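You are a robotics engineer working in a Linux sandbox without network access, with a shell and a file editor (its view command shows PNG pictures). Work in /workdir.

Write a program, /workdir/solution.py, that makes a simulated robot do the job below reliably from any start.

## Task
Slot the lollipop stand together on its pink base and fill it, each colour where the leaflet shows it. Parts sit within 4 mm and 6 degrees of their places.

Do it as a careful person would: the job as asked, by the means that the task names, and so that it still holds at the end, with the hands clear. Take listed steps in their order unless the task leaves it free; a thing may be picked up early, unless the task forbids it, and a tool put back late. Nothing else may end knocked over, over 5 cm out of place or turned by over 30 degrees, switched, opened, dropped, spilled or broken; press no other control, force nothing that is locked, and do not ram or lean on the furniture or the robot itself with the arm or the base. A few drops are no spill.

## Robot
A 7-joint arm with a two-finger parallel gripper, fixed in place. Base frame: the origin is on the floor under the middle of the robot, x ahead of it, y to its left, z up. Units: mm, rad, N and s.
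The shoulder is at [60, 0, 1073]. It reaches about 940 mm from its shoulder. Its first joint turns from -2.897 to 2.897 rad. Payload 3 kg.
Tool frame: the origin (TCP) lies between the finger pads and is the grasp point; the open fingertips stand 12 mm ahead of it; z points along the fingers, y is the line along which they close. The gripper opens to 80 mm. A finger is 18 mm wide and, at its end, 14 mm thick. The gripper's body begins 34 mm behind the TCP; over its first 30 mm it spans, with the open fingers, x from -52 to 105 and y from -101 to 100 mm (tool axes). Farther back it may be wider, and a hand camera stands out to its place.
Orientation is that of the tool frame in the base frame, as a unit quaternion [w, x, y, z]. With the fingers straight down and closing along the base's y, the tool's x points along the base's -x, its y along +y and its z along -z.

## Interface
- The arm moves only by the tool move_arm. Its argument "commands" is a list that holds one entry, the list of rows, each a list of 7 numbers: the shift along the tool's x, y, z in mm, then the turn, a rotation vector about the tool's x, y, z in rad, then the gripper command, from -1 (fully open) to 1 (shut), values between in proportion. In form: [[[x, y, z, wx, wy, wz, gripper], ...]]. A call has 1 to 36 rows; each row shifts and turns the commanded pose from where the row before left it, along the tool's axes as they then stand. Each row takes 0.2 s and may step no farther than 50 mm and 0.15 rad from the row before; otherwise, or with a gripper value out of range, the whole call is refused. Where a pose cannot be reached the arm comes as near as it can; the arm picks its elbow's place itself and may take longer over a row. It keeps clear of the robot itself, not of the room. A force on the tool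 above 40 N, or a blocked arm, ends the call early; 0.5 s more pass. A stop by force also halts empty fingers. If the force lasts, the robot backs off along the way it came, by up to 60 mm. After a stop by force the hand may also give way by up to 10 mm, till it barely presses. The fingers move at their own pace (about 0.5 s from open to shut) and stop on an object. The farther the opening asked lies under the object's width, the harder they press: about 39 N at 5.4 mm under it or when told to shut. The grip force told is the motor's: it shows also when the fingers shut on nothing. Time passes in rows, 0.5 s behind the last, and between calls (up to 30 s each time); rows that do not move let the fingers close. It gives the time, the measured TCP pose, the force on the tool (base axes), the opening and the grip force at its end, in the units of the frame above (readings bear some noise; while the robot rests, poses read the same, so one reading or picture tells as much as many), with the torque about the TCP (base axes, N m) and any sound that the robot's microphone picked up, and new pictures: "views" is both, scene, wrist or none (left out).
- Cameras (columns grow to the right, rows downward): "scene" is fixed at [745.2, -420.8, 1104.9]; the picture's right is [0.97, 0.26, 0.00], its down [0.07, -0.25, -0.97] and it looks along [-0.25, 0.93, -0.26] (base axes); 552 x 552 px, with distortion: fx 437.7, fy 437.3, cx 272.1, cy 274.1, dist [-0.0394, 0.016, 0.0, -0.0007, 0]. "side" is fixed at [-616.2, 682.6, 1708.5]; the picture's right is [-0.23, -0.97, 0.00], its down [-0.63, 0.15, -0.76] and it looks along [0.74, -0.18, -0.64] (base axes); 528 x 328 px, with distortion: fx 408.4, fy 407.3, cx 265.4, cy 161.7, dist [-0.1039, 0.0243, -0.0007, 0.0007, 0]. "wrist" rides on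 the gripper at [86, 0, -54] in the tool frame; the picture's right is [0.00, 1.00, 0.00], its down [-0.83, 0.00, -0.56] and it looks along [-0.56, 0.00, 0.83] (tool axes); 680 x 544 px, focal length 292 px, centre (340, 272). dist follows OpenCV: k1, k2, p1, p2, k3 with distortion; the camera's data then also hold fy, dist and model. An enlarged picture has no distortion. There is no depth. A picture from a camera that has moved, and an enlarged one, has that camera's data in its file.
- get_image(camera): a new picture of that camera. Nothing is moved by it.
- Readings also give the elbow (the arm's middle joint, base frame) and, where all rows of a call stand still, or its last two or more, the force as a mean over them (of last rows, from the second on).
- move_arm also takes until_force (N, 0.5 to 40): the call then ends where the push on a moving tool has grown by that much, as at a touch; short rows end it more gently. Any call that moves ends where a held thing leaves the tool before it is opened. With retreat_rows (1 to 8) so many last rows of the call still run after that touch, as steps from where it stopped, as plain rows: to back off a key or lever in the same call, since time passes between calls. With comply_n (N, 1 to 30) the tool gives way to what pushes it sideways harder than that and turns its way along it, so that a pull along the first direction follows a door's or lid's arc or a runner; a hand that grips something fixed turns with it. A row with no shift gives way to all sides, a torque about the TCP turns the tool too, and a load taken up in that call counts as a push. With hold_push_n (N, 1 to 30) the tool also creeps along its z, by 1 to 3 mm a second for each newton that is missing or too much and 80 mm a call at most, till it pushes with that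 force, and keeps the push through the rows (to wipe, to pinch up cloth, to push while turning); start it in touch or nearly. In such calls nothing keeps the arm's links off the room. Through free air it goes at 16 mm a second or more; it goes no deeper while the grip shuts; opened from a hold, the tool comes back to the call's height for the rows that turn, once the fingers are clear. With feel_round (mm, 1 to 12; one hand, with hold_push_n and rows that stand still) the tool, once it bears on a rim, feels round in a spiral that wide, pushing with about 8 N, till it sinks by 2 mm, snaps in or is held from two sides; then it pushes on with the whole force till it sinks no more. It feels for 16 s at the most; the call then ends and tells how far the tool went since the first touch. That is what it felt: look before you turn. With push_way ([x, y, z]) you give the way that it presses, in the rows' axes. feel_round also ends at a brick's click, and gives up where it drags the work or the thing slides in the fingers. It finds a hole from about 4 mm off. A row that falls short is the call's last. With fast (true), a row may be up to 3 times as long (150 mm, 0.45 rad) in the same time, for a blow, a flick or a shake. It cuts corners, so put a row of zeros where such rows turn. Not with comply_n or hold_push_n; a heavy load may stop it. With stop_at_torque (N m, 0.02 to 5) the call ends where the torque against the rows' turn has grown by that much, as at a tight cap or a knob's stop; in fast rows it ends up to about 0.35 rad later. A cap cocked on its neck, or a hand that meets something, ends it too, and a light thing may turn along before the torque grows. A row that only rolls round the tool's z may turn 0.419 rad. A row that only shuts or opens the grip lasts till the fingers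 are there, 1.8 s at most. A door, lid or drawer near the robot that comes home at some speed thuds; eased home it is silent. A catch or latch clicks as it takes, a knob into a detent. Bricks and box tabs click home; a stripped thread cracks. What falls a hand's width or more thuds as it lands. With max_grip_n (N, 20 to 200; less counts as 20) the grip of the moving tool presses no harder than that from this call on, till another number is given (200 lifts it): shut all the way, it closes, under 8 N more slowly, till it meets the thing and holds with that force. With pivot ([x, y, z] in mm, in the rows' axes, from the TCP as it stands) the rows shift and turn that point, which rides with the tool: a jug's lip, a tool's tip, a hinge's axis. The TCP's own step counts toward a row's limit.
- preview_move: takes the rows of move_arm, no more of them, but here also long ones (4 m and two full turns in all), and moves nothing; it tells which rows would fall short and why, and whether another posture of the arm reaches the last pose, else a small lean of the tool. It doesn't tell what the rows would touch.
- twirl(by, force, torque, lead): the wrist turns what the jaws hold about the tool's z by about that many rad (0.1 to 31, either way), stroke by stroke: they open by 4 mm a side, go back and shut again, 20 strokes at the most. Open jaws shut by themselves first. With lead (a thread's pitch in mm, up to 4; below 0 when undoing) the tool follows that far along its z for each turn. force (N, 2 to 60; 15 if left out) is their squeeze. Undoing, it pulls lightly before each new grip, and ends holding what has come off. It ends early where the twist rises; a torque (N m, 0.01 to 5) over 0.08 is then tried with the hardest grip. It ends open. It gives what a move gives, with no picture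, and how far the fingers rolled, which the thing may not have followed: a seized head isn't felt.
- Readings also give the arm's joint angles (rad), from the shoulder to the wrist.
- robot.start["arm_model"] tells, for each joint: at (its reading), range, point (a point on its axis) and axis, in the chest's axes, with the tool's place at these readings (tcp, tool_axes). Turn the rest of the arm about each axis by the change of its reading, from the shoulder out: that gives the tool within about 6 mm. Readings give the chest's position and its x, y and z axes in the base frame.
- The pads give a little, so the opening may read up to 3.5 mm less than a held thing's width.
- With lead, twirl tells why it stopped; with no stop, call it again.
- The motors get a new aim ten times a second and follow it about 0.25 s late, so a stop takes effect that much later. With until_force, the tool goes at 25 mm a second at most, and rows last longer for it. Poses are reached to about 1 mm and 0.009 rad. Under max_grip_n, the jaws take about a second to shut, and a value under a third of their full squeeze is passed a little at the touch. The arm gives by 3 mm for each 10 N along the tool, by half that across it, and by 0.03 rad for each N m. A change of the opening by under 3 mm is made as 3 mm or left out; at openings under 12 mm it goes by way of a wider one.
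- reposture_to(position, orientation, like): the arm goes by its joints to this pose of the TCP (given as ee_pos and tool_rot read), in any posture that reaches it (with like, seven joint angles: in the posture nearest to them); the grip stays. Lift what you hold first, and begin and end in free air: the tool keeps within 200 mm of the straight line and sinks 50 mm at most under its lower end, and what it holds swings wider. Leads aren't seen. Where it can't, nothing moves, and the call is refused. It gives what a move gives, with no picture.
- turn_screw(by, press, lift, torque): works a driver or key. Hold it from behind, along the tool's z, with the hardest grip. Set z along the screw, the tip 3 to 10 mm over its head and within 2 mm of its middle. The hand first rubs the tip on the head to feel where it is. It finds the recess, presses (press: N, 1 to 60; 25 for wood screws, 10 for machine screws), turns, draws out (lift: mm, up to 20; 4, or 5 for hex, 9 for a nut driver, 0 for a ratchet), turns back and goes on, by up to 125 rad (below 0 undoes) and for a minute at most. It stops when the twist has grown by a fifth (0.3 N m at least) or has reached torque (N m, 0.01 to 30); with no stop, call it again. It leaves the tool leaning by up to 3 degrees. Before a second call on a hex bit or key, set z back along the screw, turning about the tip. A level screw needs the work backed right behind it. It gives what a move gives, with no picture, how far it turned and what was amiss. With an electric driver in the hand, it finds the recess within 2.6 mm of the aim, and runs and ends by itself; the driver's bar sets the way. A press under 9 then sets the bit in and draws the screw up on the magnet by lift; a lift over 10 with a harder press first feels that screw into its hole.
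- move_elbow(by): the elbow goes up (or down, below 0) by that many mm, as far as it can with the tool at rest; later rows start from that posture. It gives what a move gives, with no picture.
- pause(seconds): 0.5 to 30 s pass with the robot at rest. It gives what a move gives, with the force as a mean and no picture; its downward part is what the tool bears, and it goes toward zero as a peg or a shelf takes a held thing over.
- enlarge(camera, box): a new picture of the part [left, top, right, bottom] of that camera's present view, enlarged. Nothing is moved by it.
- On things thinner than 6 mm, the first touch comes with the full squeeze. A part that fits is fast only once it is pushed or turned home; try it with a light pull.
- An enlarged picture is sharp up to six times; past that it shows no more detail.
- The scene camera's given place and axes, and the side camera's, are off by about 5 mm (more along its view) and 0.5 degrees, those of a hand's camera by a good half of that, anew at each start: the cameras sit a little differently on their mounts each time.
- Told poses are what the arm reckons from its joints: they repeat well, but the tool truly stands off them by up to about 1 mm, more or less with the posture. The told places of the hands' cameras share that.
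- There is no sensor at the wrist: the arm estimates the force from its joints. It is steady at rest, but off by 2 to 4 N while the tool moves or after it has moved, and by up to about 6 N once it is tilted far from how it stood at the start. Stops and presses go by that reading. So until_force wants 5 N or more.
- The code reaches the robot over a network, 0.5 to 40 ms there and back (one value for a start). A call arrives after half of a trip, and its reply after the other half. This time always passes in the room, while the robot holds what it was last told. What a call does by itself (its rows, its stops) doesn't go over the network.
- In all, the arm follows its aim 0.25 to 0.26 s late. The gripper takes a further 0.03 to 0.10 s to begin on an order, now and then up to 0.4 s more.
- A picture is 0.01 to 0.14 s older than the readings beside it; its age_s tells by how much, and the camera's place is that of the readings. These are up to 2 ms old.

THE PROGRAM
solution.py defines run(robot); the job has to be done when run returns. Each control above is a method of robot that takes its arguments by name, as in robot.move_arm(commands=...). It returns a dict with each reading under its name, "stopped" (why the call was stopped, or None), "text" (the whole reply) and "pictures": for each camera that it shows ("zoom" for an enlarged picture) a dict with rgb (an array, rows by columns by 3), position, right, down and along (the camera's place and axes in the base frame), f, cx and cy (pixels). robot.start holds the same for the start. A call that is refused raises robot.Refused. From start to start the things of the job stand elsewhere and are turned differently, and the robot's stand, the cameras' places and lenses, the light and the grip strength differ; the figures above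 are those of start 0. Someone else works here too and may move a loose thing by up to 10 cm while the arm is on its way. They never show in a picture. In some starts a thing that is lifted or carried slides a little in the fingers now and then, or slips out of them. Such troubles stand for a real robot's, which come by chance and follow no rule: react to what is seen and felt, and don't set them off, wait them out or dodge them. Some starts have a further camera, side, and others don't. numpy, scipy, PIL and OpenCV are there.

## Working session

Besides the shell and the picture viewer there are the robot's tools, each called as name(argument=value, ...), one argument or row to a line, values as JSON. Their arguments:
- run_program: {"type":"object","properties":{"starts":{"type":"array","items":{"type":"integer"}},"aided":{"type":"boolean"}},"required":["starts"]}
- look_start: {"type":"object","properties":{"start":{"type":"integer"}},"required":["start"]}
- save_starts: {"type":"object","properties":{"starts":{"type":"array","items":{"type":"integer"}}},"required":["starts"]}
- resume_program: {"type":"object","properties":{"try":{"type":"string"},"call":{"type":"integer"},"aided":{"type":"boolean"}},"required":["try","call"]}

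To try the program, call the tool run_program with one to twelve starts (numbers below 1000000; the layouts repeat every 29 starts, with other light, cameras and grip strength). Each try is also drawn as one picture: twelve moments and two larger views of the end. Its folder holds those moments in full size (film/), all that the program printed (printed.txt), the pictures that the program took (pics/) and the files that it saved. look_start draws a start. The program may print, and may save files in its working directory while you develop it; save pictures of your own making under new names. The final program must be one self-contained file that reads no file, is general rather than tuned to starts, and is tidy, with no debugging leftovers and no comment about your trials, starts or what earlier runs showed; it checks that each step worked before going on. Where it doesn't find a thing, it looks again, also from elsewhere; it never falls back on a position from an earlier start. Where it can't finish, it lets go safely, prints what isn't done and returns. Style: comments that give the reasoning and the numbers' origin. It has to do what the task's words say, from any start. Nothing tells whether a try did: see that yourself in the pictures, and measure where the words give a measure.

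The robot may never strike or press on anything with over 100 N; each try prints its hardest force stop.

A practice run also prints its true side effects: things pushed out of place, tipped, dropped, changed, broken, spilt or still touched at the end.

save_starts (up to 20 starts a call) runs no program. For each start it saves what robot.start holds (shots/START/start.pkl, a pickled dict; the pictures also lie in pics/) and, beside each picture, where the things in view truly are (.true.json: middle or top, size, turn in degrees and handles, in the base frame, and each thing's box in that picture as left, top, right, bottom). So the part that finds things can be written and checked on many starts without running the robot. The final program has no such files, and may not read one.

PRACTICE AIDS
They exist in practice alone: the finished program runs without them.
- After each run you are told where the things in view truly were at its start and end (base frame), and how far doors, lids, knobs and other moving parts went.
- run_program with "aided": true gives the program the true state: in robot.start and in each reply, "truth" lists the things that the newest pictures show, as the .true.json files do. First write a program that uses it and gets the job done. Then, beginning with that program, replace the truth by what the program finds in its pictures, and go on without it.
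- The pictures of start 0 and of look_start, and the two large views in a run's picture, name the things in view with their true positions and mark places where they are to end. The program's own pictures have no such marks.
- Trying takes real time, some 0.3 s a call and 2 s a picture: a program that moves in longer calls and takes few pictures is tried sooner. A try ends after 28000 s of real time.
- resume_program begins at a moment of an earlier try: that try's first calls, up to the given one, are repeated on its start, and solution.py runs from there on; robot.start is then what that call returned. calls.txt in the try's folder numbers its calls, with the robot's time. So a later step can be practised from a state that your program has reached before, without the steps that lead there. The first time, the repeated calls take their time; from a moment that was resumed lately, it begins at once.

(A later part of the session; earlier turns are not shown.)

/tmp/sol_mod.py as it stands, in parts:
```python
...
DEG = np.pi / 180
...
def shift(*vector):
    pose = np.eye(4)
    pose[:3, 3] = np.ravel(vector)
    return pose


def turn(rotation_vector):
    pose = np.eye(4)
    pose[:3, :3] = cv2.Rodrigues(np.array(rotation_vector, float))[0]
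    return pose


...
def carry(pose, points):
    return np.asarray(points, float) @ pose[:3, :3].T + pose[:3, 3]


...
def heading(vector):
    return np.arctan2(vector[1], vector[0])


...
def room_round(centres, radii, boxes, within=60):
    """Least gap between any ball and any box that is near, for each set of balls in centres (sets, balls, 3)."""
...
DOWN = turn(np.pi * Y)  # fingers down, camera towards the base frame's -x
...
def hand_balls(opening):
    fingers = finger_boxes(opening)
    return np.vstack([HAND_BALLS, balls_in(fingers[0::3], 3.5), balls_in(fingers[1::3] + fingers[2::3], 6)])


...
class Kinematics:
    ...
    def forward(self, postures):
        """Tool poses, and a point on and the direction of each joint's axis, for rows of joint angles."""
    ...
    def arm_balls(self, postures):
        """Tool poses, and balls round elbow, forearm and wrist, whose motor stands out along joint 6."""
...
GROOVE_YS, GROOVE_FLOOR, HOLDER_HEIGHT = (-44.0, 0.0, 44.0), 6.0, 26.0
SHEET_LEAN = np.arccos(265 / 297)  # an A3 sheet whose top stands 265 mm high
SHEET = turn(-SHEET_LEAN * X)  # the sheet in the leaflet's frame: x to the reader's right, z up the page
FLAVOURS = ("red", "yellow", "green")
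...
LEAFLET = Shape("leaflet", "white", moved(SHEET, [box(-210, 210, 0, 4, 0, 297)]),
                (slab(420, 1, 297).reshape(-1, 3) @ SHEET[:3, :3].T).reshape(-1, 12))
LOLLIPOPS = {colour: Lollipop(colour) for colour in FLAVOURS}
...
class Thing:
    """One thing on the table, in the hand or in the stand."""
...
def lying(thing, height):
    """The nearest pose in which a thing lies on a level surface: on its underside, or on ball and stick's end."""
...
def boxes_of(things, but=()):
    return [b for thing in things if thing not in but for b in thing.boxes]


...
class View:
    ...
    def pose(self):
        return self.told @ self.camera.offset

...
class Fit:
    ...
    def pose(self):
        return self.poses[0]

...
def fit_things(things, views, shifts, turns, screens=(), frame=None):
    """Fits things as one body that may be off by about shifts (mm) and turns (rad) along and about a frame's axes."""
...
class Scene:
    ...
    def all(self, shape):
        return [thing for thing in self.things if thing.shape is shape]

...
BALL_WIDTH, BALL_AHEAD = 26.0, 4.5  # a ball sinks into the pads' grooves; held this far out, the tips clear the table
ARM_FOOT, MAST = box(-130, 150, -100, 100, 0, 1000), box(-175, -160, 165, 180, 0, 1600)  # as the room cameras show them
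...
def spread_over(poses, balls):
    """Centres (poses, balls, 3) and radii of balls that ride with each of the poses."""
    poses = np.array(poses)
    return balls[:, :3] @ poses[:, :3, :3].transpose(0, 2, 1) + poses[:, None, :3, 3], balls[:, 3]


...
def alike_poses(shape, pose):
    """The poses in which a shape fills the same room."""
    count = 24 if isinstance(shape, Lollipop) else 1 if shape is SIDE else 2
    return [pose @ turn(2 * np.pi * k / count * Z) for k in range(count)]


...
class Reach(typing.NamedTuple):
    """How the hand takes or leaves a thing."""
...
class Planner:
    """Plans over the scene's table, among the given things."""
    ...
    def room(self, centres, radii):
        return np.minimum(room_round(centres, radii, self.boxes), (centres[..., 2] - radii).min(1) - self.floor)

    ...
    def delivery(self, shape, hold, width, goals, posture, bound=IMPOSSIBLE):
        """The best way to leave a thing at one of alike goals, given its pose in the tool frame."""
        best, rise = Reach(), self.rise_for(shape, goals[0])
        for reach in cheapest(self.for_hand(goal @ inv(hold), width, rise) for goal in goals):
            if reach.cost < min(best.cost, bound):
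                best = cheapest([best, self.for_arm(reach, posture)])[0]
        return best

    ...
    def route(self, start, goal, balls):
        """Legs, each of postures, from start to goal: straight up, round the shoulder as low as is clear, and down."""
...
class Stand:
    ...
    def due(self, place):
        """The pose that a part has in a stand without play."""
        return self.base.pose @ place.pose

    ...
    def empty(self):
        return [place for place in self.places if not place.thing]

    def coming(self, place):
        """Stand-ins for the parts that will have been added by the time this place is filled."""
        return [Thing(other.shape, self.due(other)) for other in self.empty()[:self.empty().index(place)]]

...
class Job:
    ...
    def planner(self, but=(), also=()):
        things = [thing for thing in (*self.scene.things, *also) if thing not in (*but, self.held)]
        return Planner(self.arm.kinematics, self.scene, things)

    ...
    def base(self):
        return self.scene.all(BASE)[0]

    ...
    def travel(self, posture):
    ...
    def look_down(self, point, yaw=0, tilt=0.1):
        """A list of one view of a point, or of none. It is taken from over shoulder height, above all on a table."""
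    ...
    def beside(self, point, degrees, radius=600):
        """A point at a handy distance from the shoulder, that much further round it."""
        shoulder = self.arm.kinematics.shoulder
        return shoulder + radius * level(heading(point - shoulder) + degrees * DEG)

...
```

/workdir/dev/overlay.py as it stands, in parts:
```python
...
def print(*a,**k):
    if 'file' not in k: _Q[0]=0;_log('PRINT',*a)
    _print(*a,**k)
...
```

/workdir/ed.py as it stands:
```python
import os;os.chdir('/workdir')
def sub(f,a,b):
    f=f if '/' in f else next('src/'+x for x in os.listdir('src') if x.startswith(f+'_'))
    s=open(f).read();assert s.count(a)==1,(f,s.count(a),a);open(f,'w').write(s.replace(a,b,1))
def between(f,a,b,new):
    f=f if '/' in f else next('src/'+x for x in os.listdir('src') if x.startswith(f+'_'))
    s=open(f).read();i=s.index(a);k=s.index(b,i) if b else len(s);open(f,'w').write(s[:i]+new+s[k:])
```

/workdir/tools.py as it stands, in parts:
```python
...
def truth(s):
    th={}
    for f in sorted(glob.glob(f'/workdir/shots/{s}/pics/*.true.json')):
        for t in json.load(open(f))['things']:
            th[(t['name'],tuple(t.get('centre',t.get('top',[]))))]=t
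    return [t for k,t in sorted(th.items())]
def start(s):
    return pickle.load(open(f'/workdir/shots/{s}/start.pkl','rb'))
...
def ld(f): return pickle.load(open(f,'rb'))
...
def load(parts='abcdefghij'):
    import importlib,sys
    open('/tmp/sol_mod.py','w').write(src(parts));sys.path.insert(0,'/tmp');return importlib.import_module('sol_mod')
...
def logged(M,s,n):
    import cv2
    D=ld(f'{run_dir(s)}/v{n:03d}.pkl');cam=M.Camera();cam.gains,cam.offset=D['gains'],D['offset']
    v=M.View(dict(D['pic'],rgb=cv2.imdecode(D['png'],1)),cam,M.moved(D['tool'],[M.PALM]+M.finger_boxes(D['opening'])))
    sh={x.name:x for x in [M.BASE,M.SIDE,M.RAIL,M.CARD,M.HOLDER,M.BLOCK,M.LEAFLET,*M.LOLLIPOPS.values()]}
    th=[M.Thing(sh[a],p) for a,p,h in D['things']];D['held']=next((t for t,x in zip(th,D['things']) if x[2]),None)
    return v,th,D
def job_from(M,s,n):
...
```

```bash
cd /workdir && cat show.py cr.py; head -20 runs/032_start16/log.txt | cut -c1-150; tail -32 runs/032_start16/log.txt | cut -c1-140; python3 show.py 032_start16 138 139 142 143 145 146 x0.6
```

```text
import sys;from tools import *
import cv2
M=load();s=sys.argv[1];ims=[];sc=1.0
for a in sys.argv[2:]:
    if a.startswith('x'): sc=float(a[1:]);continue
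    v,th,D=logged(M,s,int(a.rstrip('r')));im=overlay(M,v,[] if a.endswith('r') else th,sc);cv2.putText(im,a,(5,20),0,.7,(0,255,255),2);ims.append(im)
montage(ims,'v/m.png',max(1,int(2100/(680*sc))))
import sys;from tools import *
import cv2
M=load();ims=[]
for a in sys.argv[1:]:
    p=a.split(':');v,th,D=logged(M,p[0],int(p[1].rstrip('rh')))
    x0,y0,x1,y1,sc=map(float,p[2].split(',')) if len(p)>2 else (0,0,999,999,1)
    im=overlay(M,v,[] if p[1][-1]=='r' else [D['held']] if p[1][-1]=='h' else th,sc)[int(y0*sc):int(y1*sc),int(x0*sc):int(x1*sc)].copy();cv2.putText(im,p[0]+':'+p[1],(5,20),0,.7,(0,255,255),2);ims.append(im)
h=max(i.shape[0] for i in ims);cv2.imwrite('v/m.png',np.hstack([np.pad(i,((0,h-i.shape[0]),(0,4),(0,0))) for i in ims]))
    6 c5   PRINT Trying again: there is no clear way
   17 c15  PRINT Trying again: there is no clear way
   19 c19  PRINT Trying again: there is no clear way
   22 c23  PRINT Trying again: there is no clear way
  134 c83  found 15 missing [] cpu 27
  134 c83  gains [10.1 10.  10.3] cam [ 2.6  1.6 -4.3] table 740.0 ['g', 'r', 'y', 'r', 'y', 'g']
  134 c83  LOOK AGAIN
  177 c95      stand v [24, 25, 26] share 1.00 n 917 d [-0.2  0.  -0.2]
  177 c95      fit leafle 1 v [24, 25, 26] sup 0.98 col 1.00 n 300 d [ 0.3  0.6 -0.4] [-0.1  0.2  0.1] err [ 4.7  5.4 -1. ] 0
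  177 c95      fit panel  1 v [24, 25, 26] sup 0.78 col 0.90 n 462 d [-0.4 -0.3 -0.4] [ 0.3 -0.  -0.1] err
  177 c95      fit drille 1 v [24, 25, 26] sup 0.96 col 0.82 n 490 d [-0.3 -0.2 -0.7] [-0.3  0.3 -0.1] err [ 0.1 -0.7 -1.4] 0
  177 c95      fit card 1 v [24, 25, 26] sup 0.94 col 0.94 n 389 d [-0.1 -0.5 -0.2] [-0.4 -0.1  0. ] err [-0.3 -0.4 -0.2] 0
  177 c95      fit side 1 v [24, 25, 26] sup 0.89 col 0.93 n 644 d [ 0.1 -0.7  0.2] [ 0.  -0.  -0.1] err [ 0.1 -1.1  0.1] 0
  177 c95      fit side 1 v [24, 25, 26] sup 0.88 col 0.98 n 773 d [-0.2 -0.3 -0.4] [-0.  -0.1  0.3] err [-0.1  0.  -0.2] 0
  177 c95      fit rail 1 v [24, 25, 26] sup 0.73 col 0.60 n 975 d [-0.4 -0.6 -0.6] [-0.7  0.3  0.2] err [-0.1 -1.2 -1. ] 0
  177 c95      fit rail 1 v [24, 25, 26] sup 0.57 col 0.81 n 554 d [-1.2 -0.1 -1.7] [-0.2  0.5  0.1] err [-0.7 -0.5 -2.1] 0
  177 c95      fit red lo 1 v [24, 25, 26] sup 0.82 col 0.99 n 220 d [ 0.  -0.2 -0.1] [ 0.1 -0.1  0.2] err [ 0.8 -0.8  1. ] 81
  177 c95      fit red lo 1 v [24, 25, 26] sup 0.82 col 0.93 n 87 d [ 0.1 -0.2  0.7] [ 0.4  0.  -0.2] err [ 0.4 -0.4  1.9] 81
  177 c95      fit yellow 1 v [24, 25, 26] sup 0.93 col 0.94 n 132 d [ 0.9 -0.8 -0.5] [0.  0.7 0. ] err [ 1.6 -1.5  0.6] 81
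  177 c95      fit yellow 1 v [24, 25, 26] sup 0.84 col 0.83 n 128 d [ 0.3 -0.7 -0.3] [ 0.7 -0.1  0.1] err [ 0.9 -1.7  0.8] 81
  696 c452 SEAT red lollipop in the front rail
  698 c453    ! move_arm stopped in row 4: the held thing left the tool {} [-3.3, 1.4, -0.5] 0.0
  698 c453 PRINT Trying again: the red lollipop has slipped out
  698 c453 LOOK AGAIN
  715 c464     stand v [137, 138, 139] share 0.95 n 1728 d [-0.7  0.1 -0.2] l[ 0. -0.  0.]t0 r[-0.5  0.  -0. ]t0 f[-0.1  0.2  0.1]t0 b[0.1 0
  715 c464     fit leafle 1 v [137, 138, 139] sup 1.00 col 1.00 n 247 d [ 0.1 -0.1  0.7] [-0.2  0.3  0.1] err
  715 c464     fit panel  1 v [137, 138, 139] sup 0.00 col 0.00 n 11 d [0. 0. 0.] [-0. -0.  0.] err
  715 c464     fit yellow 1 v [137, 138, 139] sup 0.97 col 0.97 n 212 d [-0.9 -0.2  1.2] [-0.2 -0.  -0.1] err [ 0.4 -1.2  1.4] 81
  715 c464     fit green  1 v [137, 138, 139] sup 0.75 col 0.96 n 220 d [-0.4 -0.3  0.2] [-0.1 -0.3  0.5] err [ 0.2 -1.1  0.8] 81
  715 c464     fit drille 1 v [137, 138, 139] sup 0.92 col 0.94 n 550 d [-1.8  0.9  0.4] [-0.3 -0.   0. ] err [-0.2 -0.3 -1.4] 0
  715 c464 found 14 missing ['red lollipop'] cpu 76
  735 c475 found 15 missing [] cpu 84
  735 c475 TAKE red lollipop [434.9 558.4 928.7] cost 3.9 gap 40 rise 100 z [-1.9  6.8 -7.1] cpu 86
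  754 c482     fit red lo 1 v [143] sup 0.35 col 0.80 n 74 d [-3.  -2.1  1.5] [-0.7  0.4 -0.3] err [  4.4 -18.3  17.5] 5
  754 c482     fit red lo 1 v [143] sup 0.35 col 0.72 n 66 d [-3.4 -0.5  2.1] [-6.7 -0.1 -0.3] err [  3.8 -15.6  17.9] 5
  755 c483 PRINT Trying again: the red lollipop is not where it was
  755 c483 LOOK AGAIN
  776 c497     stand v [143, 144, 145, 146] share 0.93 n 3652 d [-0.1  0.7  0.5] l[ 0.  0. -0.]t0 r[-0.2  0.1 -0. ]t0 f[-0.   0.2  0.1]t0 b[
  776 c497     fit leafle 1 v [143, 144, 145, 146] sup 0.96 col 1.00 n 260 d [ 0.6  0.7 -0.9] [-0.1  0.3  0.1] err [ 5.   5.6 -1.6] 0
  776 c497     fit panel  1 v [143, 144, 145, 146] sup 0.78 col 0.90 n 408 d [-0.1 -0.4  0.4] [-0.2  0.2 -0.1] err
  776 c497     fit yellow 1 v [143, 144, 145, 146] sup 0.94 col 0.97 n 132 d [ 0.4 -0.9  0.5] [ 0.5 -0.   0. ] err [ 1.6 -1.9  0.7] 81
  776 c497     fit green  1 v [143, 144, 145, 146] sup 0.90 col 0.96 n 180 d [ 0.1 -0.3  0.1] [-0.1 -0.  -0.4] err [ 0.8 -0.9  0.7] 81
  776 c497     fit drille 1 v [143, 144, 145, 146] sup 0.97 col 0.80 n 456 d [-1.   0.2 -0.1] [-0.4  0.1 -0.1] err [ 0.6 -1.  -1.8] 0
  776 c497     fit red lo 1 v [143, 144, 145, 146] sup 0.23 col 0.84 n 234 d [1.6 1.9 1.9] [-2.1  0.6 -0.1] err [  9.  -14.1  17.9] 5
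  776 c497 found 15 missing [] cpu 89
  776 c497 LAY red lollipop
  776 c497 laid False
  776 c497 LAY red lollipop
  776 c497 laid False
  776 c497 PRINT Not finished: the red lollipop cannot be reached. Not in place: red lollipop in the front rail, yellow lollipop in the fron
  776 c497 END [('ste', 0), ('ste', 0), ('dri', 0), ('dri', 0), ('hea', 0), ('red', 5), ('yel', 5), ('gre', 5)]
  776 c497 PRINT t 776.1 calls 497 pics 146 cpu 92
```

View /workdir/v/m.png

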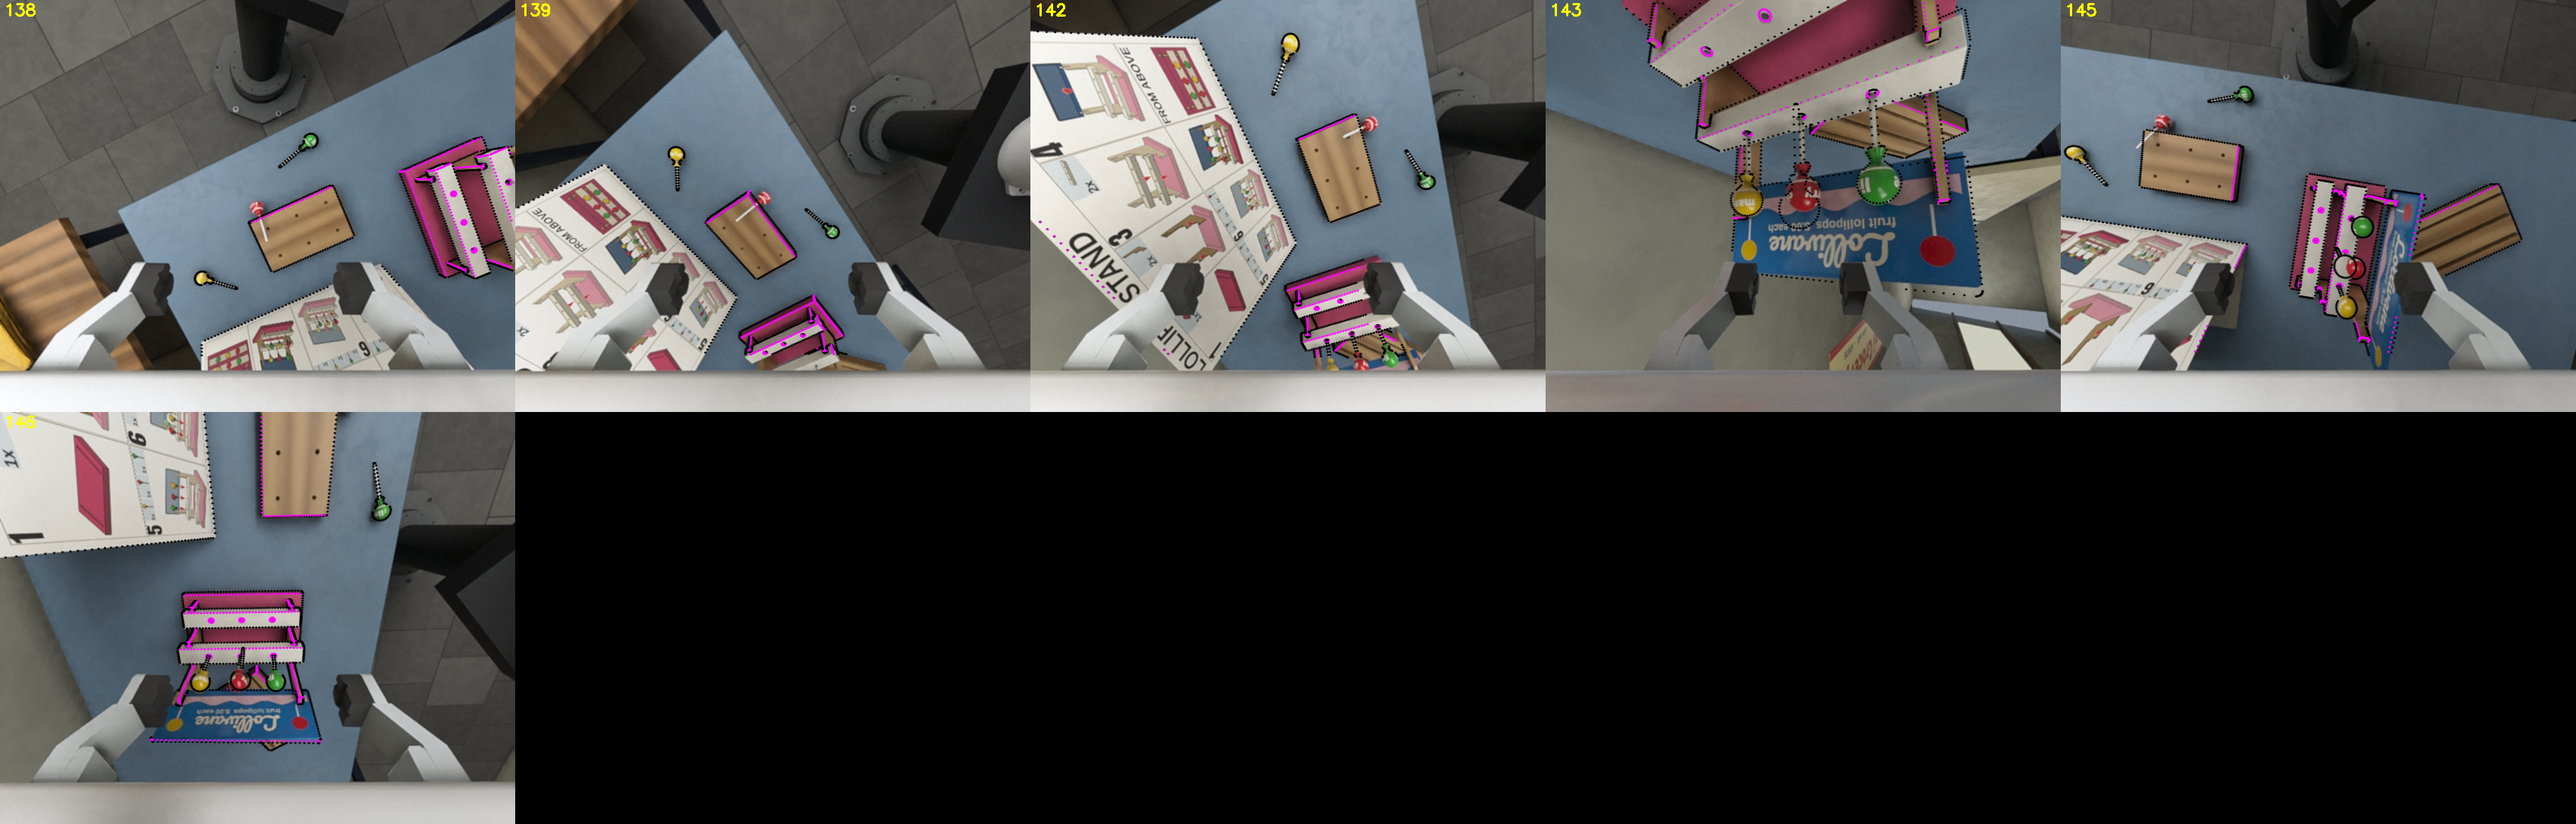

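```bash
cd /workdir && cat /tmp/w3.py | head -40; python3 cr.py 032_start22:9 032_start22:10 ; head -12 runs/032_start16/calls.txt | cut -c1-200
```

```text
import sys;sys.path.insert(0,'/workdir')
from tools import *
np.set_printoptions(precision=1,suppress=True,linewidth=200)
M=load();from sol_mod import *
ra=Planner.rooms_along
def f(self,P,b):
    r=ra(self,P,b);t,c,rr=self.kinematics.arm_balls(np.array(P));print('   ',len(P),r.min().round(),r.argmin(),len(r),t[[0,-1],2,3],'arm',self.room(c,rr).min().round(),'hand/stand',room_round(*spread_over(t,b),[MAST]).min().round());return r
j,v,D=job_from(M,1,51);p=j.stand.places[3];t=j.loose(RAIL)[0];pick=j.planner([t]).fitting(t,j.stand.due(p));print(j.arm.posture,pick.empty)
Planner.rooms_along=f;j.arm.swing_through=None
try: j.travel(pick.empty)
except Exception as e: print(e)
j,v,D=job_from(M,25,100);p=j.stand.places[8];j.pick=Reach(width=26);j.sag=10
drop=j.planner().delivery(j.held.shape,j.hold,26,alike_poses(j.held.shape,j.stand.due(p)),j.arm.posture);print(j.arm.posture,drop.laden)
try: j.travel(drop.laden)
except Exception as e: print(e)
1 1.0 s move_arm
2 1.0 s get_image
3 3.4 s move_arm
4 5.7 s move_arm
5 5.7 s get_image
6 6.9 s move_arm
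7 6.9 s get_image
8 7.9 s move_arm
9 7.9 s get_image
10 10.1 s move_arm
11 11.7 s reposture_to
12 14.1 s move_arm
```

View /workdir/v/m.png

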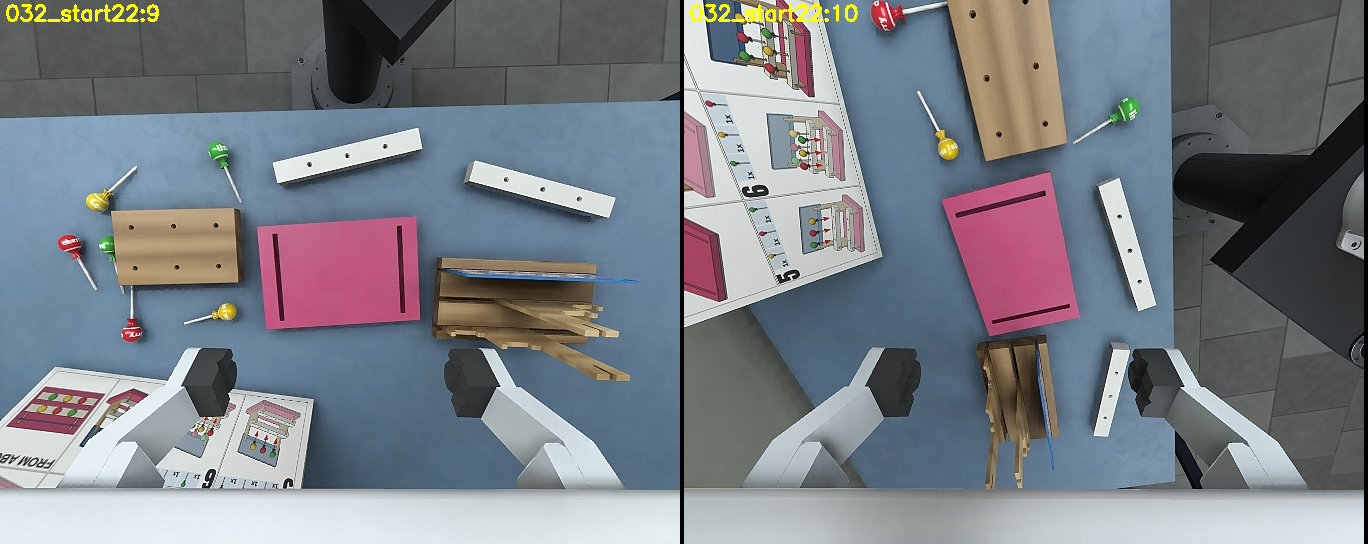

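```bash
cd /workdir && cat > /tmp/w4.py <<'E'
import sys;sys.path.insert(0,'/workdir')
from tools import *
np.set_printoptions(precision=2,suppress=True,linewidth=200)
M=load();from sol_mod import *
ra=Planner.rooms_along
def f(self,P,b):
    r=ra(self,P,b);t,c,rr=self.kinematics.arm_balls(np.array(P))
    if r.min()<18: print('   ',len(P),r.min().round(),r.argmin(),len(r),t[[0,-1],2,3],'arm',self.room(c,rr).min().round(),'arm/mast',room_round(c,rr,[MAST]).min().round(),'hand/foot',room_round(*spread_over(t,b),[ARM_FOOT]).min().round())
    return r
Planner.rooms_along=f
j=Job(type('R',(),dict(start=start(16),Refused=Exception)))
print(j.arm.posture,j.arm.tool[:3,3])
def tr(q):
    print('travel',j.arm.posture,q,j.arm.kinematics.forward(q)[0][0,:3,3])
    try: j.planner().route(j.arm.posture,q,hand_balls(80))
    except Retry as e: print(e)
    j.arm.posture=q
j.travel=tr;j.arm.look=lambda:0
for a in (0,30,60,-30,90,-60,120,-90,-120): j.look_down(j.beside(j.arm.tool[:3,3],a))
print('43')
j,v,D=job_from(M,'032_start43',79);p=j.stand.empty()[0];j.pick=Reach(width=26);j.sag=10
drop=j.planner().delivery(j.held.shape,j.hold,26,alike_poses(j.held.shape,j.stand.due(p)),j.arm.posture);print(j.arm.posture,drop.laden)
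try: j.travel(drop.laden)
except Exception as e: print(e)
E
python3 /tmp/w4.py 2>&1 | cut -c1-200
```

```text
[ 1.14 -0.47  0.49  2.52  0.25  1.05  1.46] [  22.2  406.3 1060.4]
travel [ 1.14 -0.47  0.49  2.52  0.25  1.05  1.46] [ 1.59 -0.16  0.07  2.15  0.01  1.25 -0.01] [  15.25  481.02 1103.  ]
travel [ 1.59 -0.16  0.07  2.15  0.01  1.25 -0.01] [-2.32 -1.29 -1.15  2.04 -1.04  1.87  0.81] [-219.22  394.21 1103.  ]
    11 -86.0 55 165 [1103. 1103.] arm -46.0 arm/mast -46.0 hand/foot 200.0
    11 -86.0 55 165 [1103. 1103.] arm -46.0 arm/mast -46.0 hand/foot 200.0
    11 -89.0 49 153 [1132.89 1132.88] arm -34.0 arm/mast -34.0 hand/foot 200.0
    11 -91.0 45 142 [1162.78 1162.76] arm -21.0 arm/mast -21.0 hand/foot 200.0
    11 -94.0 42 126 [1192.65 1192.62] arm -8.0 arm/mast -8.0 hand/foot 200.0
    11 -99.0 40 104 [1232.46 1232.41] arm -10.0 arm/mast -10.0 hand/foot 200.0
    11 -102.0 45 106 [1282.18 1282.09] arm -14.0 arm/mast -14.0 hand/foot 200.0
    11 -104.0 47 116 [1341.74 1341.59] arm -32.0 arm/mast -32.0 hand/foot 200.0
there is no clear way
travel [-2.32 -1.29 -1.15  2.04 -1.04  1.87  0.81] [ 0.91 -1.34  1.13  2.04  1.07  1.91 -0.83] [-378.87  201.8  1103.  ]
    10 -82.0 79 158 [1103. 1103.] arm -44.0 arm/mast -44.0 hand/foot 200.0
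    10 -82.0 79 158 [1103. 1103.] arm -44.0 arm/mast -44.0 hand/foot 200.0
    10 -82.0 73 145 [1132.88 1132.88] arm -55.0 arm/mast -55.0 hand/foot 200.0
    10 -82.0 65 128 [1162.76 1162.75] arm -62.0 arm/mast -62.0 hand/foot 200.0
    10 -82.0 55 110 [1192.62 1192.61] arm -65.0 arm/mast -65.0 hand/foot 200.0
    10 -82.0 51 100 [1232.41 1232.4 ] arm -54.0 arm/mast -54.0 hand/foot 200.0
    10 -82.0 51 100 [1282.09 1282.08] arm -22.0 arm/mast -22.0 hand/foot 200.0
    10 -84.0 54 107 [1341.59 1341.57] arm 5.0 arm/mast 5.0 hand/foot 200.0
there is no clear way
travel [ 0.91 -1.34  1.13  2.04  1.07  1.91 -0.83] [ 1.07 -0.16  0.07  2.15  0.01  1.25 -0.01] [ 261.7   438.97 1103.  ]
    4 -52.0 32 87 [1103. 1103.] arm -45.0 arm/mast -45.0 hand/foot 200.0
    4 -52.0 32 87 [1103. 1103.] arm -45.0 arm/mast -45.0 hand/foot 200.0
    4 -56.0 31 86 [1132.88 1132.89] arm -51.0 arm/mast -51.0 hand/foot 200.0
    4 -61.0 31 86 [1162.75 1162.78] arm -56.0 arm/mast -56.0 hand/foot 200.0
    4 -64.0 31 86 [1192.61 1192.65] arm -62.0 arm/mast -62.0 hand/foot 200.0
    4 -70.0 30 86 [1232.4  1232.46] arm -68.0 arm/mast -68.0 hand/foot 200.0
    4 -77.0 28 86 [1282.08 1282.18] arm -77.0 arm/mast -77.0 hand/foot 200.0
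    4 -85.0 27 86 [1341.57 1341.74] arm -84.0 arm/mast -84.0 hand/foot 200.0
there is no clear way
travel [ 1.07 -0.16  0.07  2.15  0.01  1.25 -0.01] [ 2.52 -0.2   0.67  2.14  0.13  1.26 -0.1 ] [-420.92  -44.65 1103.  ]
travel [ 2.52 -0.2   0.67  2.14  0.13  1.26 -0.1 ] [ 0.54 -0.16  0.07  2.15  0.01  1.25 -0.01] [ 454.11  279.32 1103.  ]
travel [ 0.54 -0.16  0.07  2.15  0.01  1.25 -0.01] [-2.22 -0.17 -0.29  2.15 -0.05  1.25  0.04] [-334.11 -279.12 1103.  ]
travel [-2.22 -0.17 -0.29  2.15 -0.05  1.25  0.04] [ 0.02 -0.16  0.07  2.15  0.01  1.25 -0.01] [ 540.92   44.85 1103.  ]
travel [ 0.02 -0.16  0.07  2.15  0.01  1.25 -0.01] [-0.51 -0.16  0.07  2.15  0.01  1.25 -0.01] [ 498.87 -201.6  1103.  ]
43
[ 0.24  0.85 -0.23  1.6  -0.83  0.48 -1.44] [-0.67  0.58  1.23  2.51 -0.82 -0.12 -0.13]
    5 -14.0 48 70 [809.44 966.9 ] arm 119.0 arm/mast 200.0 hand/foot 200.0
    5 -13.0 47 69 [966.51 966.9 ] arm 148.0 arm/mast 200.0 hand/foot 200.0
    5 -14.0 47 70 [996.46 996.39] arm 156.0 arm/mast 200.0 hand/foot 200.0
    5 18.0 4 12 [ 966.9  1025.94] arm 154.0 arm/mast 200.0 hand/foot 200.0
    5 -5.0 48 70 [1026.42 1025.94] arm 161.0 arm/mast 200.0 hand/foot 200.0
    5 -2.0 58 70 [1056.37 1055.65] arm 170.0 arm/mast 200.0 hand/foot 200.0
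    5 18.0 2 20 [ 966.9  1095.48] arm 154.0 arm/mast 200.0 hand/foot 200.0
    5 -2.0 62 71 [1096.32 1095.48] arm 187.0 arm/mast 200.0 hand/foot 200.0
    5 18.0 2 24 [ 966.9  1145.45] arm 154.0 arm/mast 200.0 hand/foot 200.0
    5 -2.0 61 71 [1146.25 1145.45] arm 200.0 arm/mast 200.0 hand/foot 200.0
    5 17.0 3 32 [ 966.9  1205.48] arm 154.0 arm/mast 200.0 hand/foot 200.0
    5 3.0 68 75 [1206.14 1205.48] arm 200.0 arm/mast 200.0 hand/foot 200.0
there is no clear way
```

```bash
cd /workdir && cat > /tmp/w5.py <<'E'
import sys;sys.path.insert(0,'/workdir')
from tools import *
np.set_printoptions(precision=2,suppress=True,linewidth=200)
M=load();from sol_mod import *
ra=Planner.rooms_along
def f(self,P,b):
    r=ra(self,P,b);t,c,rr=self.kinematics.arm_balls(np.array(P))
    if r.min()<5 and t[0,2,3]>1100: print(np.c_[P,t[:,:3,3],t[:,:3,2]],r.round())
    return r
Planner.rooms_along=f
j,v,D=job_from(M,'032_start43',79);p=j.stand.empty()[0];j.pick=Reach(width=26);j.sag=10
drop=j.planner().delivery(j.held.shape,j.hold,26,alike_poses(j.held.shape,j.stand.due(p)),j.arm.posture);print(j.arm.posture,drop.laden,drop.cost)
try: j.travel(drop.laden)
except Exception as e: print(e)
for t in j.scene.things: print(t.shape.name,t.pose[:3,3],t.pose[:3,0])
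E
python3 /tmp/w5.py 2>&1 | cut -c1-200
```

```text
[ 0.24  0.85 -0.23  1.6  -0.83  0.48 -1.44] [-0.67  0.58  1.23  2.51 -0.82 -0.12 -0.13] 0.805669442771401
[[   0.26    0.34   -0.19    1.61   -0.72    0.82   -1.71  798.21    5.02 1146.25    0.48   -0.49   -0.73]
 [   0.02    0.19    0.26    1.78   -0.52    0.78   -1.35  737.22  141.03 1145.95    0.48   -0.19   -0.85]
 [  -0.17    0.03    0.6     2.02   -0.32    0.61   -0.97  654.18  254.08 1145.53    0.5     0.05   -0.86]
 [  -0.42   -0.07    0.81    2.37   -0.9    -0.36   -0.01  555.19  340.63 1143.43    0.67    0.55   -0.49]
 [  -1.11    0.79    1.83    2.47   -0.82    0.14   -0.07  444.9   396.98 1145.45    0.22    0.8    -0.56]] [200. 200. 200. 200. 200. 200. 200. 200. 200. 200. 200. 200. 200. 200. 200. 200. 200. 200. 2
 148. 145. 142. 139. 137. 135. 133. 131. 128. 120. 112. 105. 100. 100.  74.  51.  31.  15.   8.   4.   1.  -1.  -2.  -2.  -2.  -1.   1.   9.  25.  43.  63.  85.]
[[   0.26    0.3    -0.18    1.54   -0.7     0.88   -1.77  798.1     5.02 1206.14    0.51   -0.49   -0.71]
 [   0.03    0.15    0.25    1.7    -0.48    0.87   -1.4   737.15  141.02 1205.87    0.51   -0.19   -0.84]
 [  -0.13   -0.02    0.56    1.92   -0.25    0.73   -1.02  654.11  254.07 1205.62    0.52    0.05   -0.85]
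 [  -0.25   -0.19    0.65    2.35   -0.84   -0.31    0.01  555.18  340.73 1203.56    0.75    0.51   -0.42]
 [  -1.15    0.86    1.96    2.41   -0.79    0.27   -0.07  444.95  397.06 1205.48    0.22    0.81   -0.54]] [200. 200. 200. 200. 200. 200. 200. 200. 200. 200. 200. 200. 200. 200. 200. 200. 200. 200. 2
 200. 200. 200. 199. 196. 193. 191. 188. 186. 184. 182. 180. 178. 176. 170. 164. 164. 128.  96.  66.  41.  22.  14.  11.   9.   7.   6.   4.   3.   3.  14.  34.  58.  85. 113. 145.]
there is no clear way
base [482.26 356.88 742.25] [ 0.76 -0.66 -0.  ]
leaflet [842.32 297.37 746.78] [ 0.86 -0.52  0.  ]
panel holder [288.24 565.88 741.5 ] [-0.53  0.85 -0.  ]
drilled block [643.84 147.67 741.54] [-0.71  0.71  0.  ]
card [513.8  393.46 890.93] [ 0.75 -0.66 -0.01]
side [412.89 417.24 752.29] [ 0.66  0.76 -0.  ]
side [551.7 296.5 752.2] [ 0.66  0.76 -0.  ]
rail [455.28 324.66 787.3 ] [ 0.76 -0.66 -0.  ]
rail [486.23 361.44 832.22] [ 0.76 -0.66 -0.  ]
red lollipop [710.28  -0.56 755.38] [-0.45  0.32 -0.84]
red lollipop [661.56 -53.28 754.9 ] [ 0.    0.29 -0.96]
yellow lollipop [712.89 236.88 755.51] [0.84 0.32 0.43]
yellow lollipop [473.41 121.75 756.06] [ 0.67 -0.43  0.6 ]
green lollipop [535.85  83.88 755.7 ] [ 1.   -0.04 -0.  ]
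green lollipop [799.33   1.49 806.95] [0.63 0.39 0.67]
```

```bash
cd /workdir && ls runs | sed 's/_start/:/' | awk -F: '{a[$1]=a[$1]" "$2} END{for(k in a) print k,a[k]}' | sort | tail -14; cat > /tmp/l1.py <<'E'
import sys;sys.path.insert(0,'/workdir')
from tools import *
np.set_printoptions(precision=2,suppress=True,linewidth=200)
M=load();from sol_mod import *
for s in ('032_start28','032_start22','032_start30','032_start35','032_start46','027_start2'):
    V=[logged(M,s,n)[0] for n in range(4,11)];v,th,D=logged(M,s,12)
    for x in V: x.camera.offset=v.camera.offset
    L=[t for t in th if t.shape is LEAFLET][0]
    f=fit_things([L],V,8,0.05,boxes_of(th,[L]))
    P=f.pose@SHEET
    print(s,'sup %.2f'%f.support,'foot z %.1f'%(P[2,3]-D['h']),'lean %.1f'%(np.arccos(P[2,2])/DEG),'roll %.1f'%(P[2,0]/DEG),'top %.1f'%(carry(P,297*Z)[2]-D['h']))
E
python3 /tmp/l1.py
```

```text
019  1 18 2
020  18
021  1 18 2 3
022  1 18 3
023  0 18 3 4
024  4 5 6 7 8 9
025  10 11 12 13 14 15 4 6 7 9
026  11 12 15 16 17 19 20 6
027  1 15 18 2 21 22 23 24 25 26 27 6
028  22
029  9
030  4
031  10
032  11 16 22 28 30 35 38 41 43 46 48 52
032_start28 sup 0.54 foot z 5.6 lean 30.0 roll 0.2 top 262.9
032_start22 sup 1.00 foot z 4.8 lean 29.9 roll 0.1 top 262.2
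032_start30 sup 1.00 foot z 4.8 lean 29.5 roll 0.1 top 263.2
032_start35 sup 0.72 foot z 4.9 lean 30.0 roll 0.2 top 262.0Traceback (most recent call last):
  File "/tmp/l1.py", line 8, in <module>
    L=[t for t in th if t.shape is LEAFLET][0]
      ~~~~~~~~~~~~~~~~~~~~~~~~~~~~~~~~~~~~~^^^
IndexError: list index out of range
```

```bash
cd /workdir && cat > /tmp/lib.py <<'E'
import sys,os;sys.path.insert(0,'/workdir')
from tools import *
M=load();from sol_mod import *
lib={}
NEW=shift(0,0,5)@turn(-30*DEG*X)
for d in sorted(glob.glob('/workdir/runs/02[1-7]_*')+glob.glob('/workdir/runs/032_*')):
    s=int(d.split('start')[1])
    for f in sorted(glob.glob(d+'/v*.pkl'))[9:40]:
        D=ld(f)
        if len(D['things'])==15:
            th=[]
            for a,p,h in D['things']:
                if a=='leaflet': p=lying(Thing(LEAFLET,p@SHEET@inv(NEW)),D['h'])
                th.append((a,p))
            lib[s]=dict(things=th,h=D['h'],outline=D['outline'],run=os.path.basename(d),n=int(f[-7:-4]));break
pickle.dump(lib,open('/workdir/dev/scenes.pkl','wb'));print(sorted(lib))
E
python3 /tmp/lib.py; cat >> tools.py <<'E'
def lib_job(M,s):
    D=ld('/workdir/dev/scenes.pkl')[s]
    class R: start=globals()['start'](0);Refused=Exception
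    sh={x.name:x for x in [M.BASE,M.SIDE,M.RAIL,M.CARD,M.HOLDER,M.BLOCK,M.LEAFLET,*M.LOLLIPOPS.values()]}
    j=M.Job(R);j.scene.things=[M.Thing(sh[a],p) for a,p in D['things']];j.scene.table_height=D['h'];j.scene.table_outline=D['outline']
    j.stand=M.Stand(j.base,(['green','red','yellow'],['red','yellow','green']));return j
E
python3 - <<'E'
import sys;sys.path.insert(0,'/workdir')
from ed import *
sub('c','''SHEET_LEAN = np.arccos(265 / 297)  # an A3 sheet whose top stands 265 mm high
SHEET = turn(-SHEET_LEAN * X)  # the sheet in the leaflet's frame: x to the reader's right, z up the page''','''SHEET = shift(5 * Z) @ turn(-30 * DEG * X)  # the A3 sheet on its easel: x to the reader's right, z up the page''')
E
cat > dev/t_holes.py <<'E'
import sys,time;sys.path.insert(0,'/workdir')
from tools import *
M=load();from sol_mod import *
for s in map(int,sys.argv[1:]):
    j=lib_job(M,s);out=''
    fixed=[t for t in j.scene.things if not isinstance(t.shape,Part)]
    for p in j.stand.places[5:]:
        P=Planner(j.arm.kinematics,j.scene,fixed+j.stand.coming(p));c=[]
        for slant in (35,45,55):
            hold=inv(DOWN@turn(-slant*DEG*Y)@shift(-BALL_AHEAD*Z))
            c.append(P.delivery(p.shape,hold,26,alike_poses(p.shape,j.stand.due(p)),None).cost)
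        out+=' | '+' '.join('%3.1f'%x if x<10 else '%3.0f'%x if x<999 else ' --' for x in c)
    print('%2d'%s,out)
E
time python3 dev/t_holes.py $(seq 0 28)
```

```text
[0, 1, 2, 3, 4, 5, 6, 7, 8, 9, 10, 11, 12, 13, 14, 15, 16, 17, 18, 19, 20, 21, 22, 23, 24, 25, 26, 27, 28, 30, 35, 38, 41, 43, 46, 48, 52]
 0  | 0.4 0.4 0.5 | 0.7 0.7 0.7 | 3.5 3.2 4.9 | 0.4 0.5 0.4 | 0.7 0.8 0.8 | 2.5 3.1 4.9
 1  | 0.2 0.9 1.0 | 0.2 0.8 1.2 | 0.4 0.2 0.6 | 0.7 0.7 0.8 | 0.7 0.8 0.8 | 0.2 0.1 0.1
 2  | 0.2 0.5 0.2 | 0.4 0.4 0.6 | 0.3 0.2 0.2 | 0.4 0.7 0.7 | 0.5 0.2 0.3 | 0.2 0.2 0.2
 3  | 0.3 0.4 0.3 | 0.3 0.4 0.3 | 0.3 0.3 0.3 | 0.3 0.3 0.3 | 0.3 0.3 0.3 | 0.3 0.3 0.3
 4  | 0.3 0.5 0.3 | 0.3 0.5 0.7 | 0.3 0.2 0.2 | 0.3 0.5 0.4 | 0.4 0.3 0.5 | 0.2 0.2 0.2
 5  | 0.2 0.3 0.2 | 0.3 0.2 0.2 | 0.2 0.2 0.2 | 0.3 0.2 0.3 | 0.3 0.2 0.2 | 0.2 0.2 0.2
 6  | 0.3 0.3 0.3 | 0.3 0.3 0.3 | 0.3 0.3 0.3 | 0.3 0.3 0.3 | 0.3 0.3 0.3 | 0.3 0.3 0.3
 7  | 0.2 0.2 0.2 | 0.2 0.2 0.2 | 0.2 0.2 0.2 | 0.3 0.2 0.2 | 0.2 0.2 0.2 | 0.2 0.2 0.2
 8  | 0.2 0.2 0.2 | 0.3 0.3 0.4 | 0.5 0.5 0.5 | 0.2 0.2 0.2 | 0.4 0.4 0.4 | 0.5 0.5 0.6
 9  | 0.3 0.3 0.4 | 0.6 0.7 0.7 | 2.0 3.0 4.8 | 0.4 0.4 0.4 | 0.7 1.1 4.2 | 2.2  --  --
10  | 0.3 0.3 0.3 | 0.5 0.5 0.5 | 0.7 0.7 0.7 | 0.3 0.3 0.3 | 0.5 0.6 0.6 | 0.7 1.2 4.7
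11  | 0.2 0.4 0.2 | 0.4 0.3 0.4 | 0.2 0.2 0.2 | 0.4 0.4 0.3 | 0.4 0.2 0.2 | 0.2 0.2 0.2
12  | 0.3 0.2 0.2 | 0.2 0.2 0.2 | 0.2 0.2 0.2 | 0.3 0.2 0.2 | 0.3 0.2 0.2 | 0.2 0.2 0.2
13  | 0.1 0.1 0.1 | 0.2 0.2 0.2 | 0.2 0.3 0.3 | 0.1 0.1 0.1 | 0.2 0.2 0.3 | 0.3 0.3 0.3
14  | 0.4 0.1 0.1 | 0.4 0.1 0.1 | 0.1 0.1 0.1 | 0.2 0.1 0.2 | 0.2 0.1 0.1 | 0.1 0.1 0.1
15  | 0.2 0.3 0.2 | 0.3 0.2 0.2 | 0.2 0.2 0.2 | 0.4 0.2 0.3 | 0.3 0.2 0.2 | 0.2 0.2 0.2
16  | 0.2 0.2 0.2 | 0.4 0.4 0.4 | 0.5 0.5 0.6 | 0.3 0.3 0.3 | 0.4 0.5 0.5 | 0.6 0.6 2.7
17  | 0.2 0.3 0.2 | 0.3 0.3 0.2 | 0.2 0.2 0.2 | 0.4 0.3 0.3 | 0.3 0.2 0.2 | 0.2 0.2 0.2
18  | 0.2 0.5 0.6 | 0.2 0.5 0.5 | 0.2 0.4 0.7 | 0.4 0.6 0.5 | 0.4 0.5 0.4 | 0.3 0.2 0.6
19  | 0.2 0.4 0.2 | 0.4 0.3 0.6 | 0.2 0.2 0.2 | 0.5 0.6 0.5 | 0.4 0.2 0.2 | 0.2 0.2 0.2
20  | 0.3 0.4 0.3 | 0.3 0.4 0.3 | 0.2 0.3 0.2 | 0.3 0.3 0.4 | 0.4 0.2 0.2 | 0.2 0.2 0.2
21  | 0.2 0.2 0.2 | 0.2 0.3 0.2 | 0.3 0.3 0.3 | 0.3 0.2 0.2 | 0.2 0.2 0.2 | 0.3 0.3 0.3
22  | 0.3 0.2 0.1 | 0.4 0.1 0.1 | 0.1 0.1 0.1 | 0.3 0.2 0.3 | 0.2 0.1 0.1 | 0.2 0.1 0.1
23  | 0.3 0.5 0.3 | 0.3 0.4 0.4 | 0.2 0.3 0.2 | 0.3 0.4 0.4 | 0.4 0.2 0.2 | 0.2 0.2 0.2
24  | 0.4 0.2 0.1 | 0.3 0.1 0.1 | 0.1 0.1 0.1 | 0.3 0.3 0.2 | 0.2 0.1 0.1 | 0.1 0.1 0.1
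25  | 0.2 0.3 0.2 | 0.5 0.3 0.4 | 0.2 0.2 0.2 | 0.4 0.5 0.3 | 0.3 0.2 0.2 | 0.2 0.2 0.2
26  | 0.2 0.2 0.2 | 0.3 0.3 0.3 | 0.4 0.4 0.4 | 0.2 0.2 0.2 | 0.3 0.3 0.4 | 0.4 0.5 0.5
27  | 0.3 0.3 0.3 | 0.6 0.6 0.7 | 1.8 2.9 4.7 | 0.4 0.4 0.4 | 0.7 0.7 0.8 | 2.0 3.0 4.9
28  | 0.3 0.3 0.3 | 0.5 0.6 0.6 | 0.8 0.9 4.7 | 0.3 0.4 0.4 | 0.6 0.8 3.3 |  --  --  --
real	0m26.510s
user	0m26.581s
sys	0m0.112s
```

```bash
cd /workdir && cat > /tmp/f1.py <<'E'
import sys,time;sys.path.insert(0,'/workdir')
from tools import *
M=load();from sol_mod import *
for s in range(29):
    j=lib_job(M,s);t=[t for t in truth(s) if t['name']=='stand base']
    L=j.scene.all(LEAFLET)[0]
    print(s,'%.0f'%(heading(j.base.pose[:3,0])/DEG),t[0]['yaw'] if t else None,'leaf %.0f'%(heading(L.pose[:3,0])/DEG),end=' | ')
print(t)
print(json.load(open('/workdir/start0/pics/000_scene.json')).keys())
E
python3 /tmp/f1.py
```

```text
0 39 -142.0 leaf -52 | 1 -48 -48.0 leaf -48 | 2 -46 -46.0 leaf -46 | 3 -44 -44.0 leaf -57 | 4 -47 -47.0 leaf -47 | 5 -49 -49.0 leaf -43 | 6 -38 -38.0 leaf -46 | 7 -45 -45.0 leaf -42 | 8 36 36.0 leaf -46 | 9 52 52.0 leaf -39 | 10 46 46.0 leaf -52 | 11 -45 -45.0 leaf -41 | 12 -44 -44.0 leaf -61 | 13 32 32.0 leaf -42 | 14 -41 -41.0 leaf -31 | 15 -47 -47.0 leaf -38 | 16 44 44.0 leaf -46 | 17 -43 -43.0 leaf -52 | 18 -90 90.0 leaf -86 | 19 -47 -47.0 leaf -38 | 20 -51 -51.0 leaf -55 | 21 -31 -31.0 leaf -55 | 22 -43 -43.0 leaf -54 | 23 -45 135.0 leaf -53 | 24 -47 -47.0 leaf -33 | 25 -46 -46.0 leaf -51 | 26 33 -147.0 leaf -41 | 27 52 -128.0 leaf -33 | 28 43 -137.0 leaf -36 | [{'name': 'stand base', 'centre': [524.0, 568.0, 752.0], 'size': [236.0, 156.0, 24.0], 'yaw': -137.0, 'tilt': 0, 'foot_top_z': [740.0, 764.0], 'box': [332, 292, 478, 413]}]
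dict_keys(['position', 'right', 'down', 'along', 'f', 'cx', 'cy', 'fy', 'dist', 'model', 'age_s'])
```

View /workdir/start0/pics/000_scene.png

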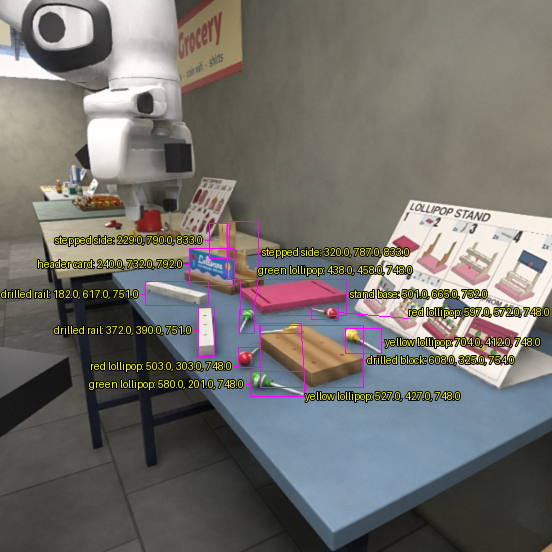

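```bash
cd /workdir && ls v | head -50; ls runs | head -20; ls -S runs/00[1-4]*/pics | head -40
```

```text
a.png
b.png
c.png
layouts.png
m.png
m2.png
s0.png
scenes0.png
scenes1.png
003_start4
004_start5
005_start5
006_start5
007_start5
008_start0
009_start11
009_start12
009_start18
009_start23
009_start24
009_start4
009_start6
009_start7
010_start18
011_start18
012_start18
013_start18
014_start18
015_start18
runs/003_start4/pics:
000_wrist.png
000_scene.png
000_side.png
000_side.json
000_scene.json
000_wrist.json

runs/004_start5/pics:
000_wrist.png
014_zoom.png
001_zoom.png
005_zoom.png
004_zoom.png
013_zoom.png
003_zoom.png
000_scene.png
002_zoom.png
010_zoom.png
006_zoom.png
011_zoom.png
008_zoom.png
009_zoom.png
012_zoom.png
007_zoom.png
000_side.png
000_side.json
000_scene.json
008_zoom.json
002_zoom.json
003_zoom.json
007_zoom.json
009_zoom.json
011_zoom.json
012_zoom.json
001_zoom.json
004_zoom.json
006_zoom.json
010_zoom.json
005_zoom.json
```

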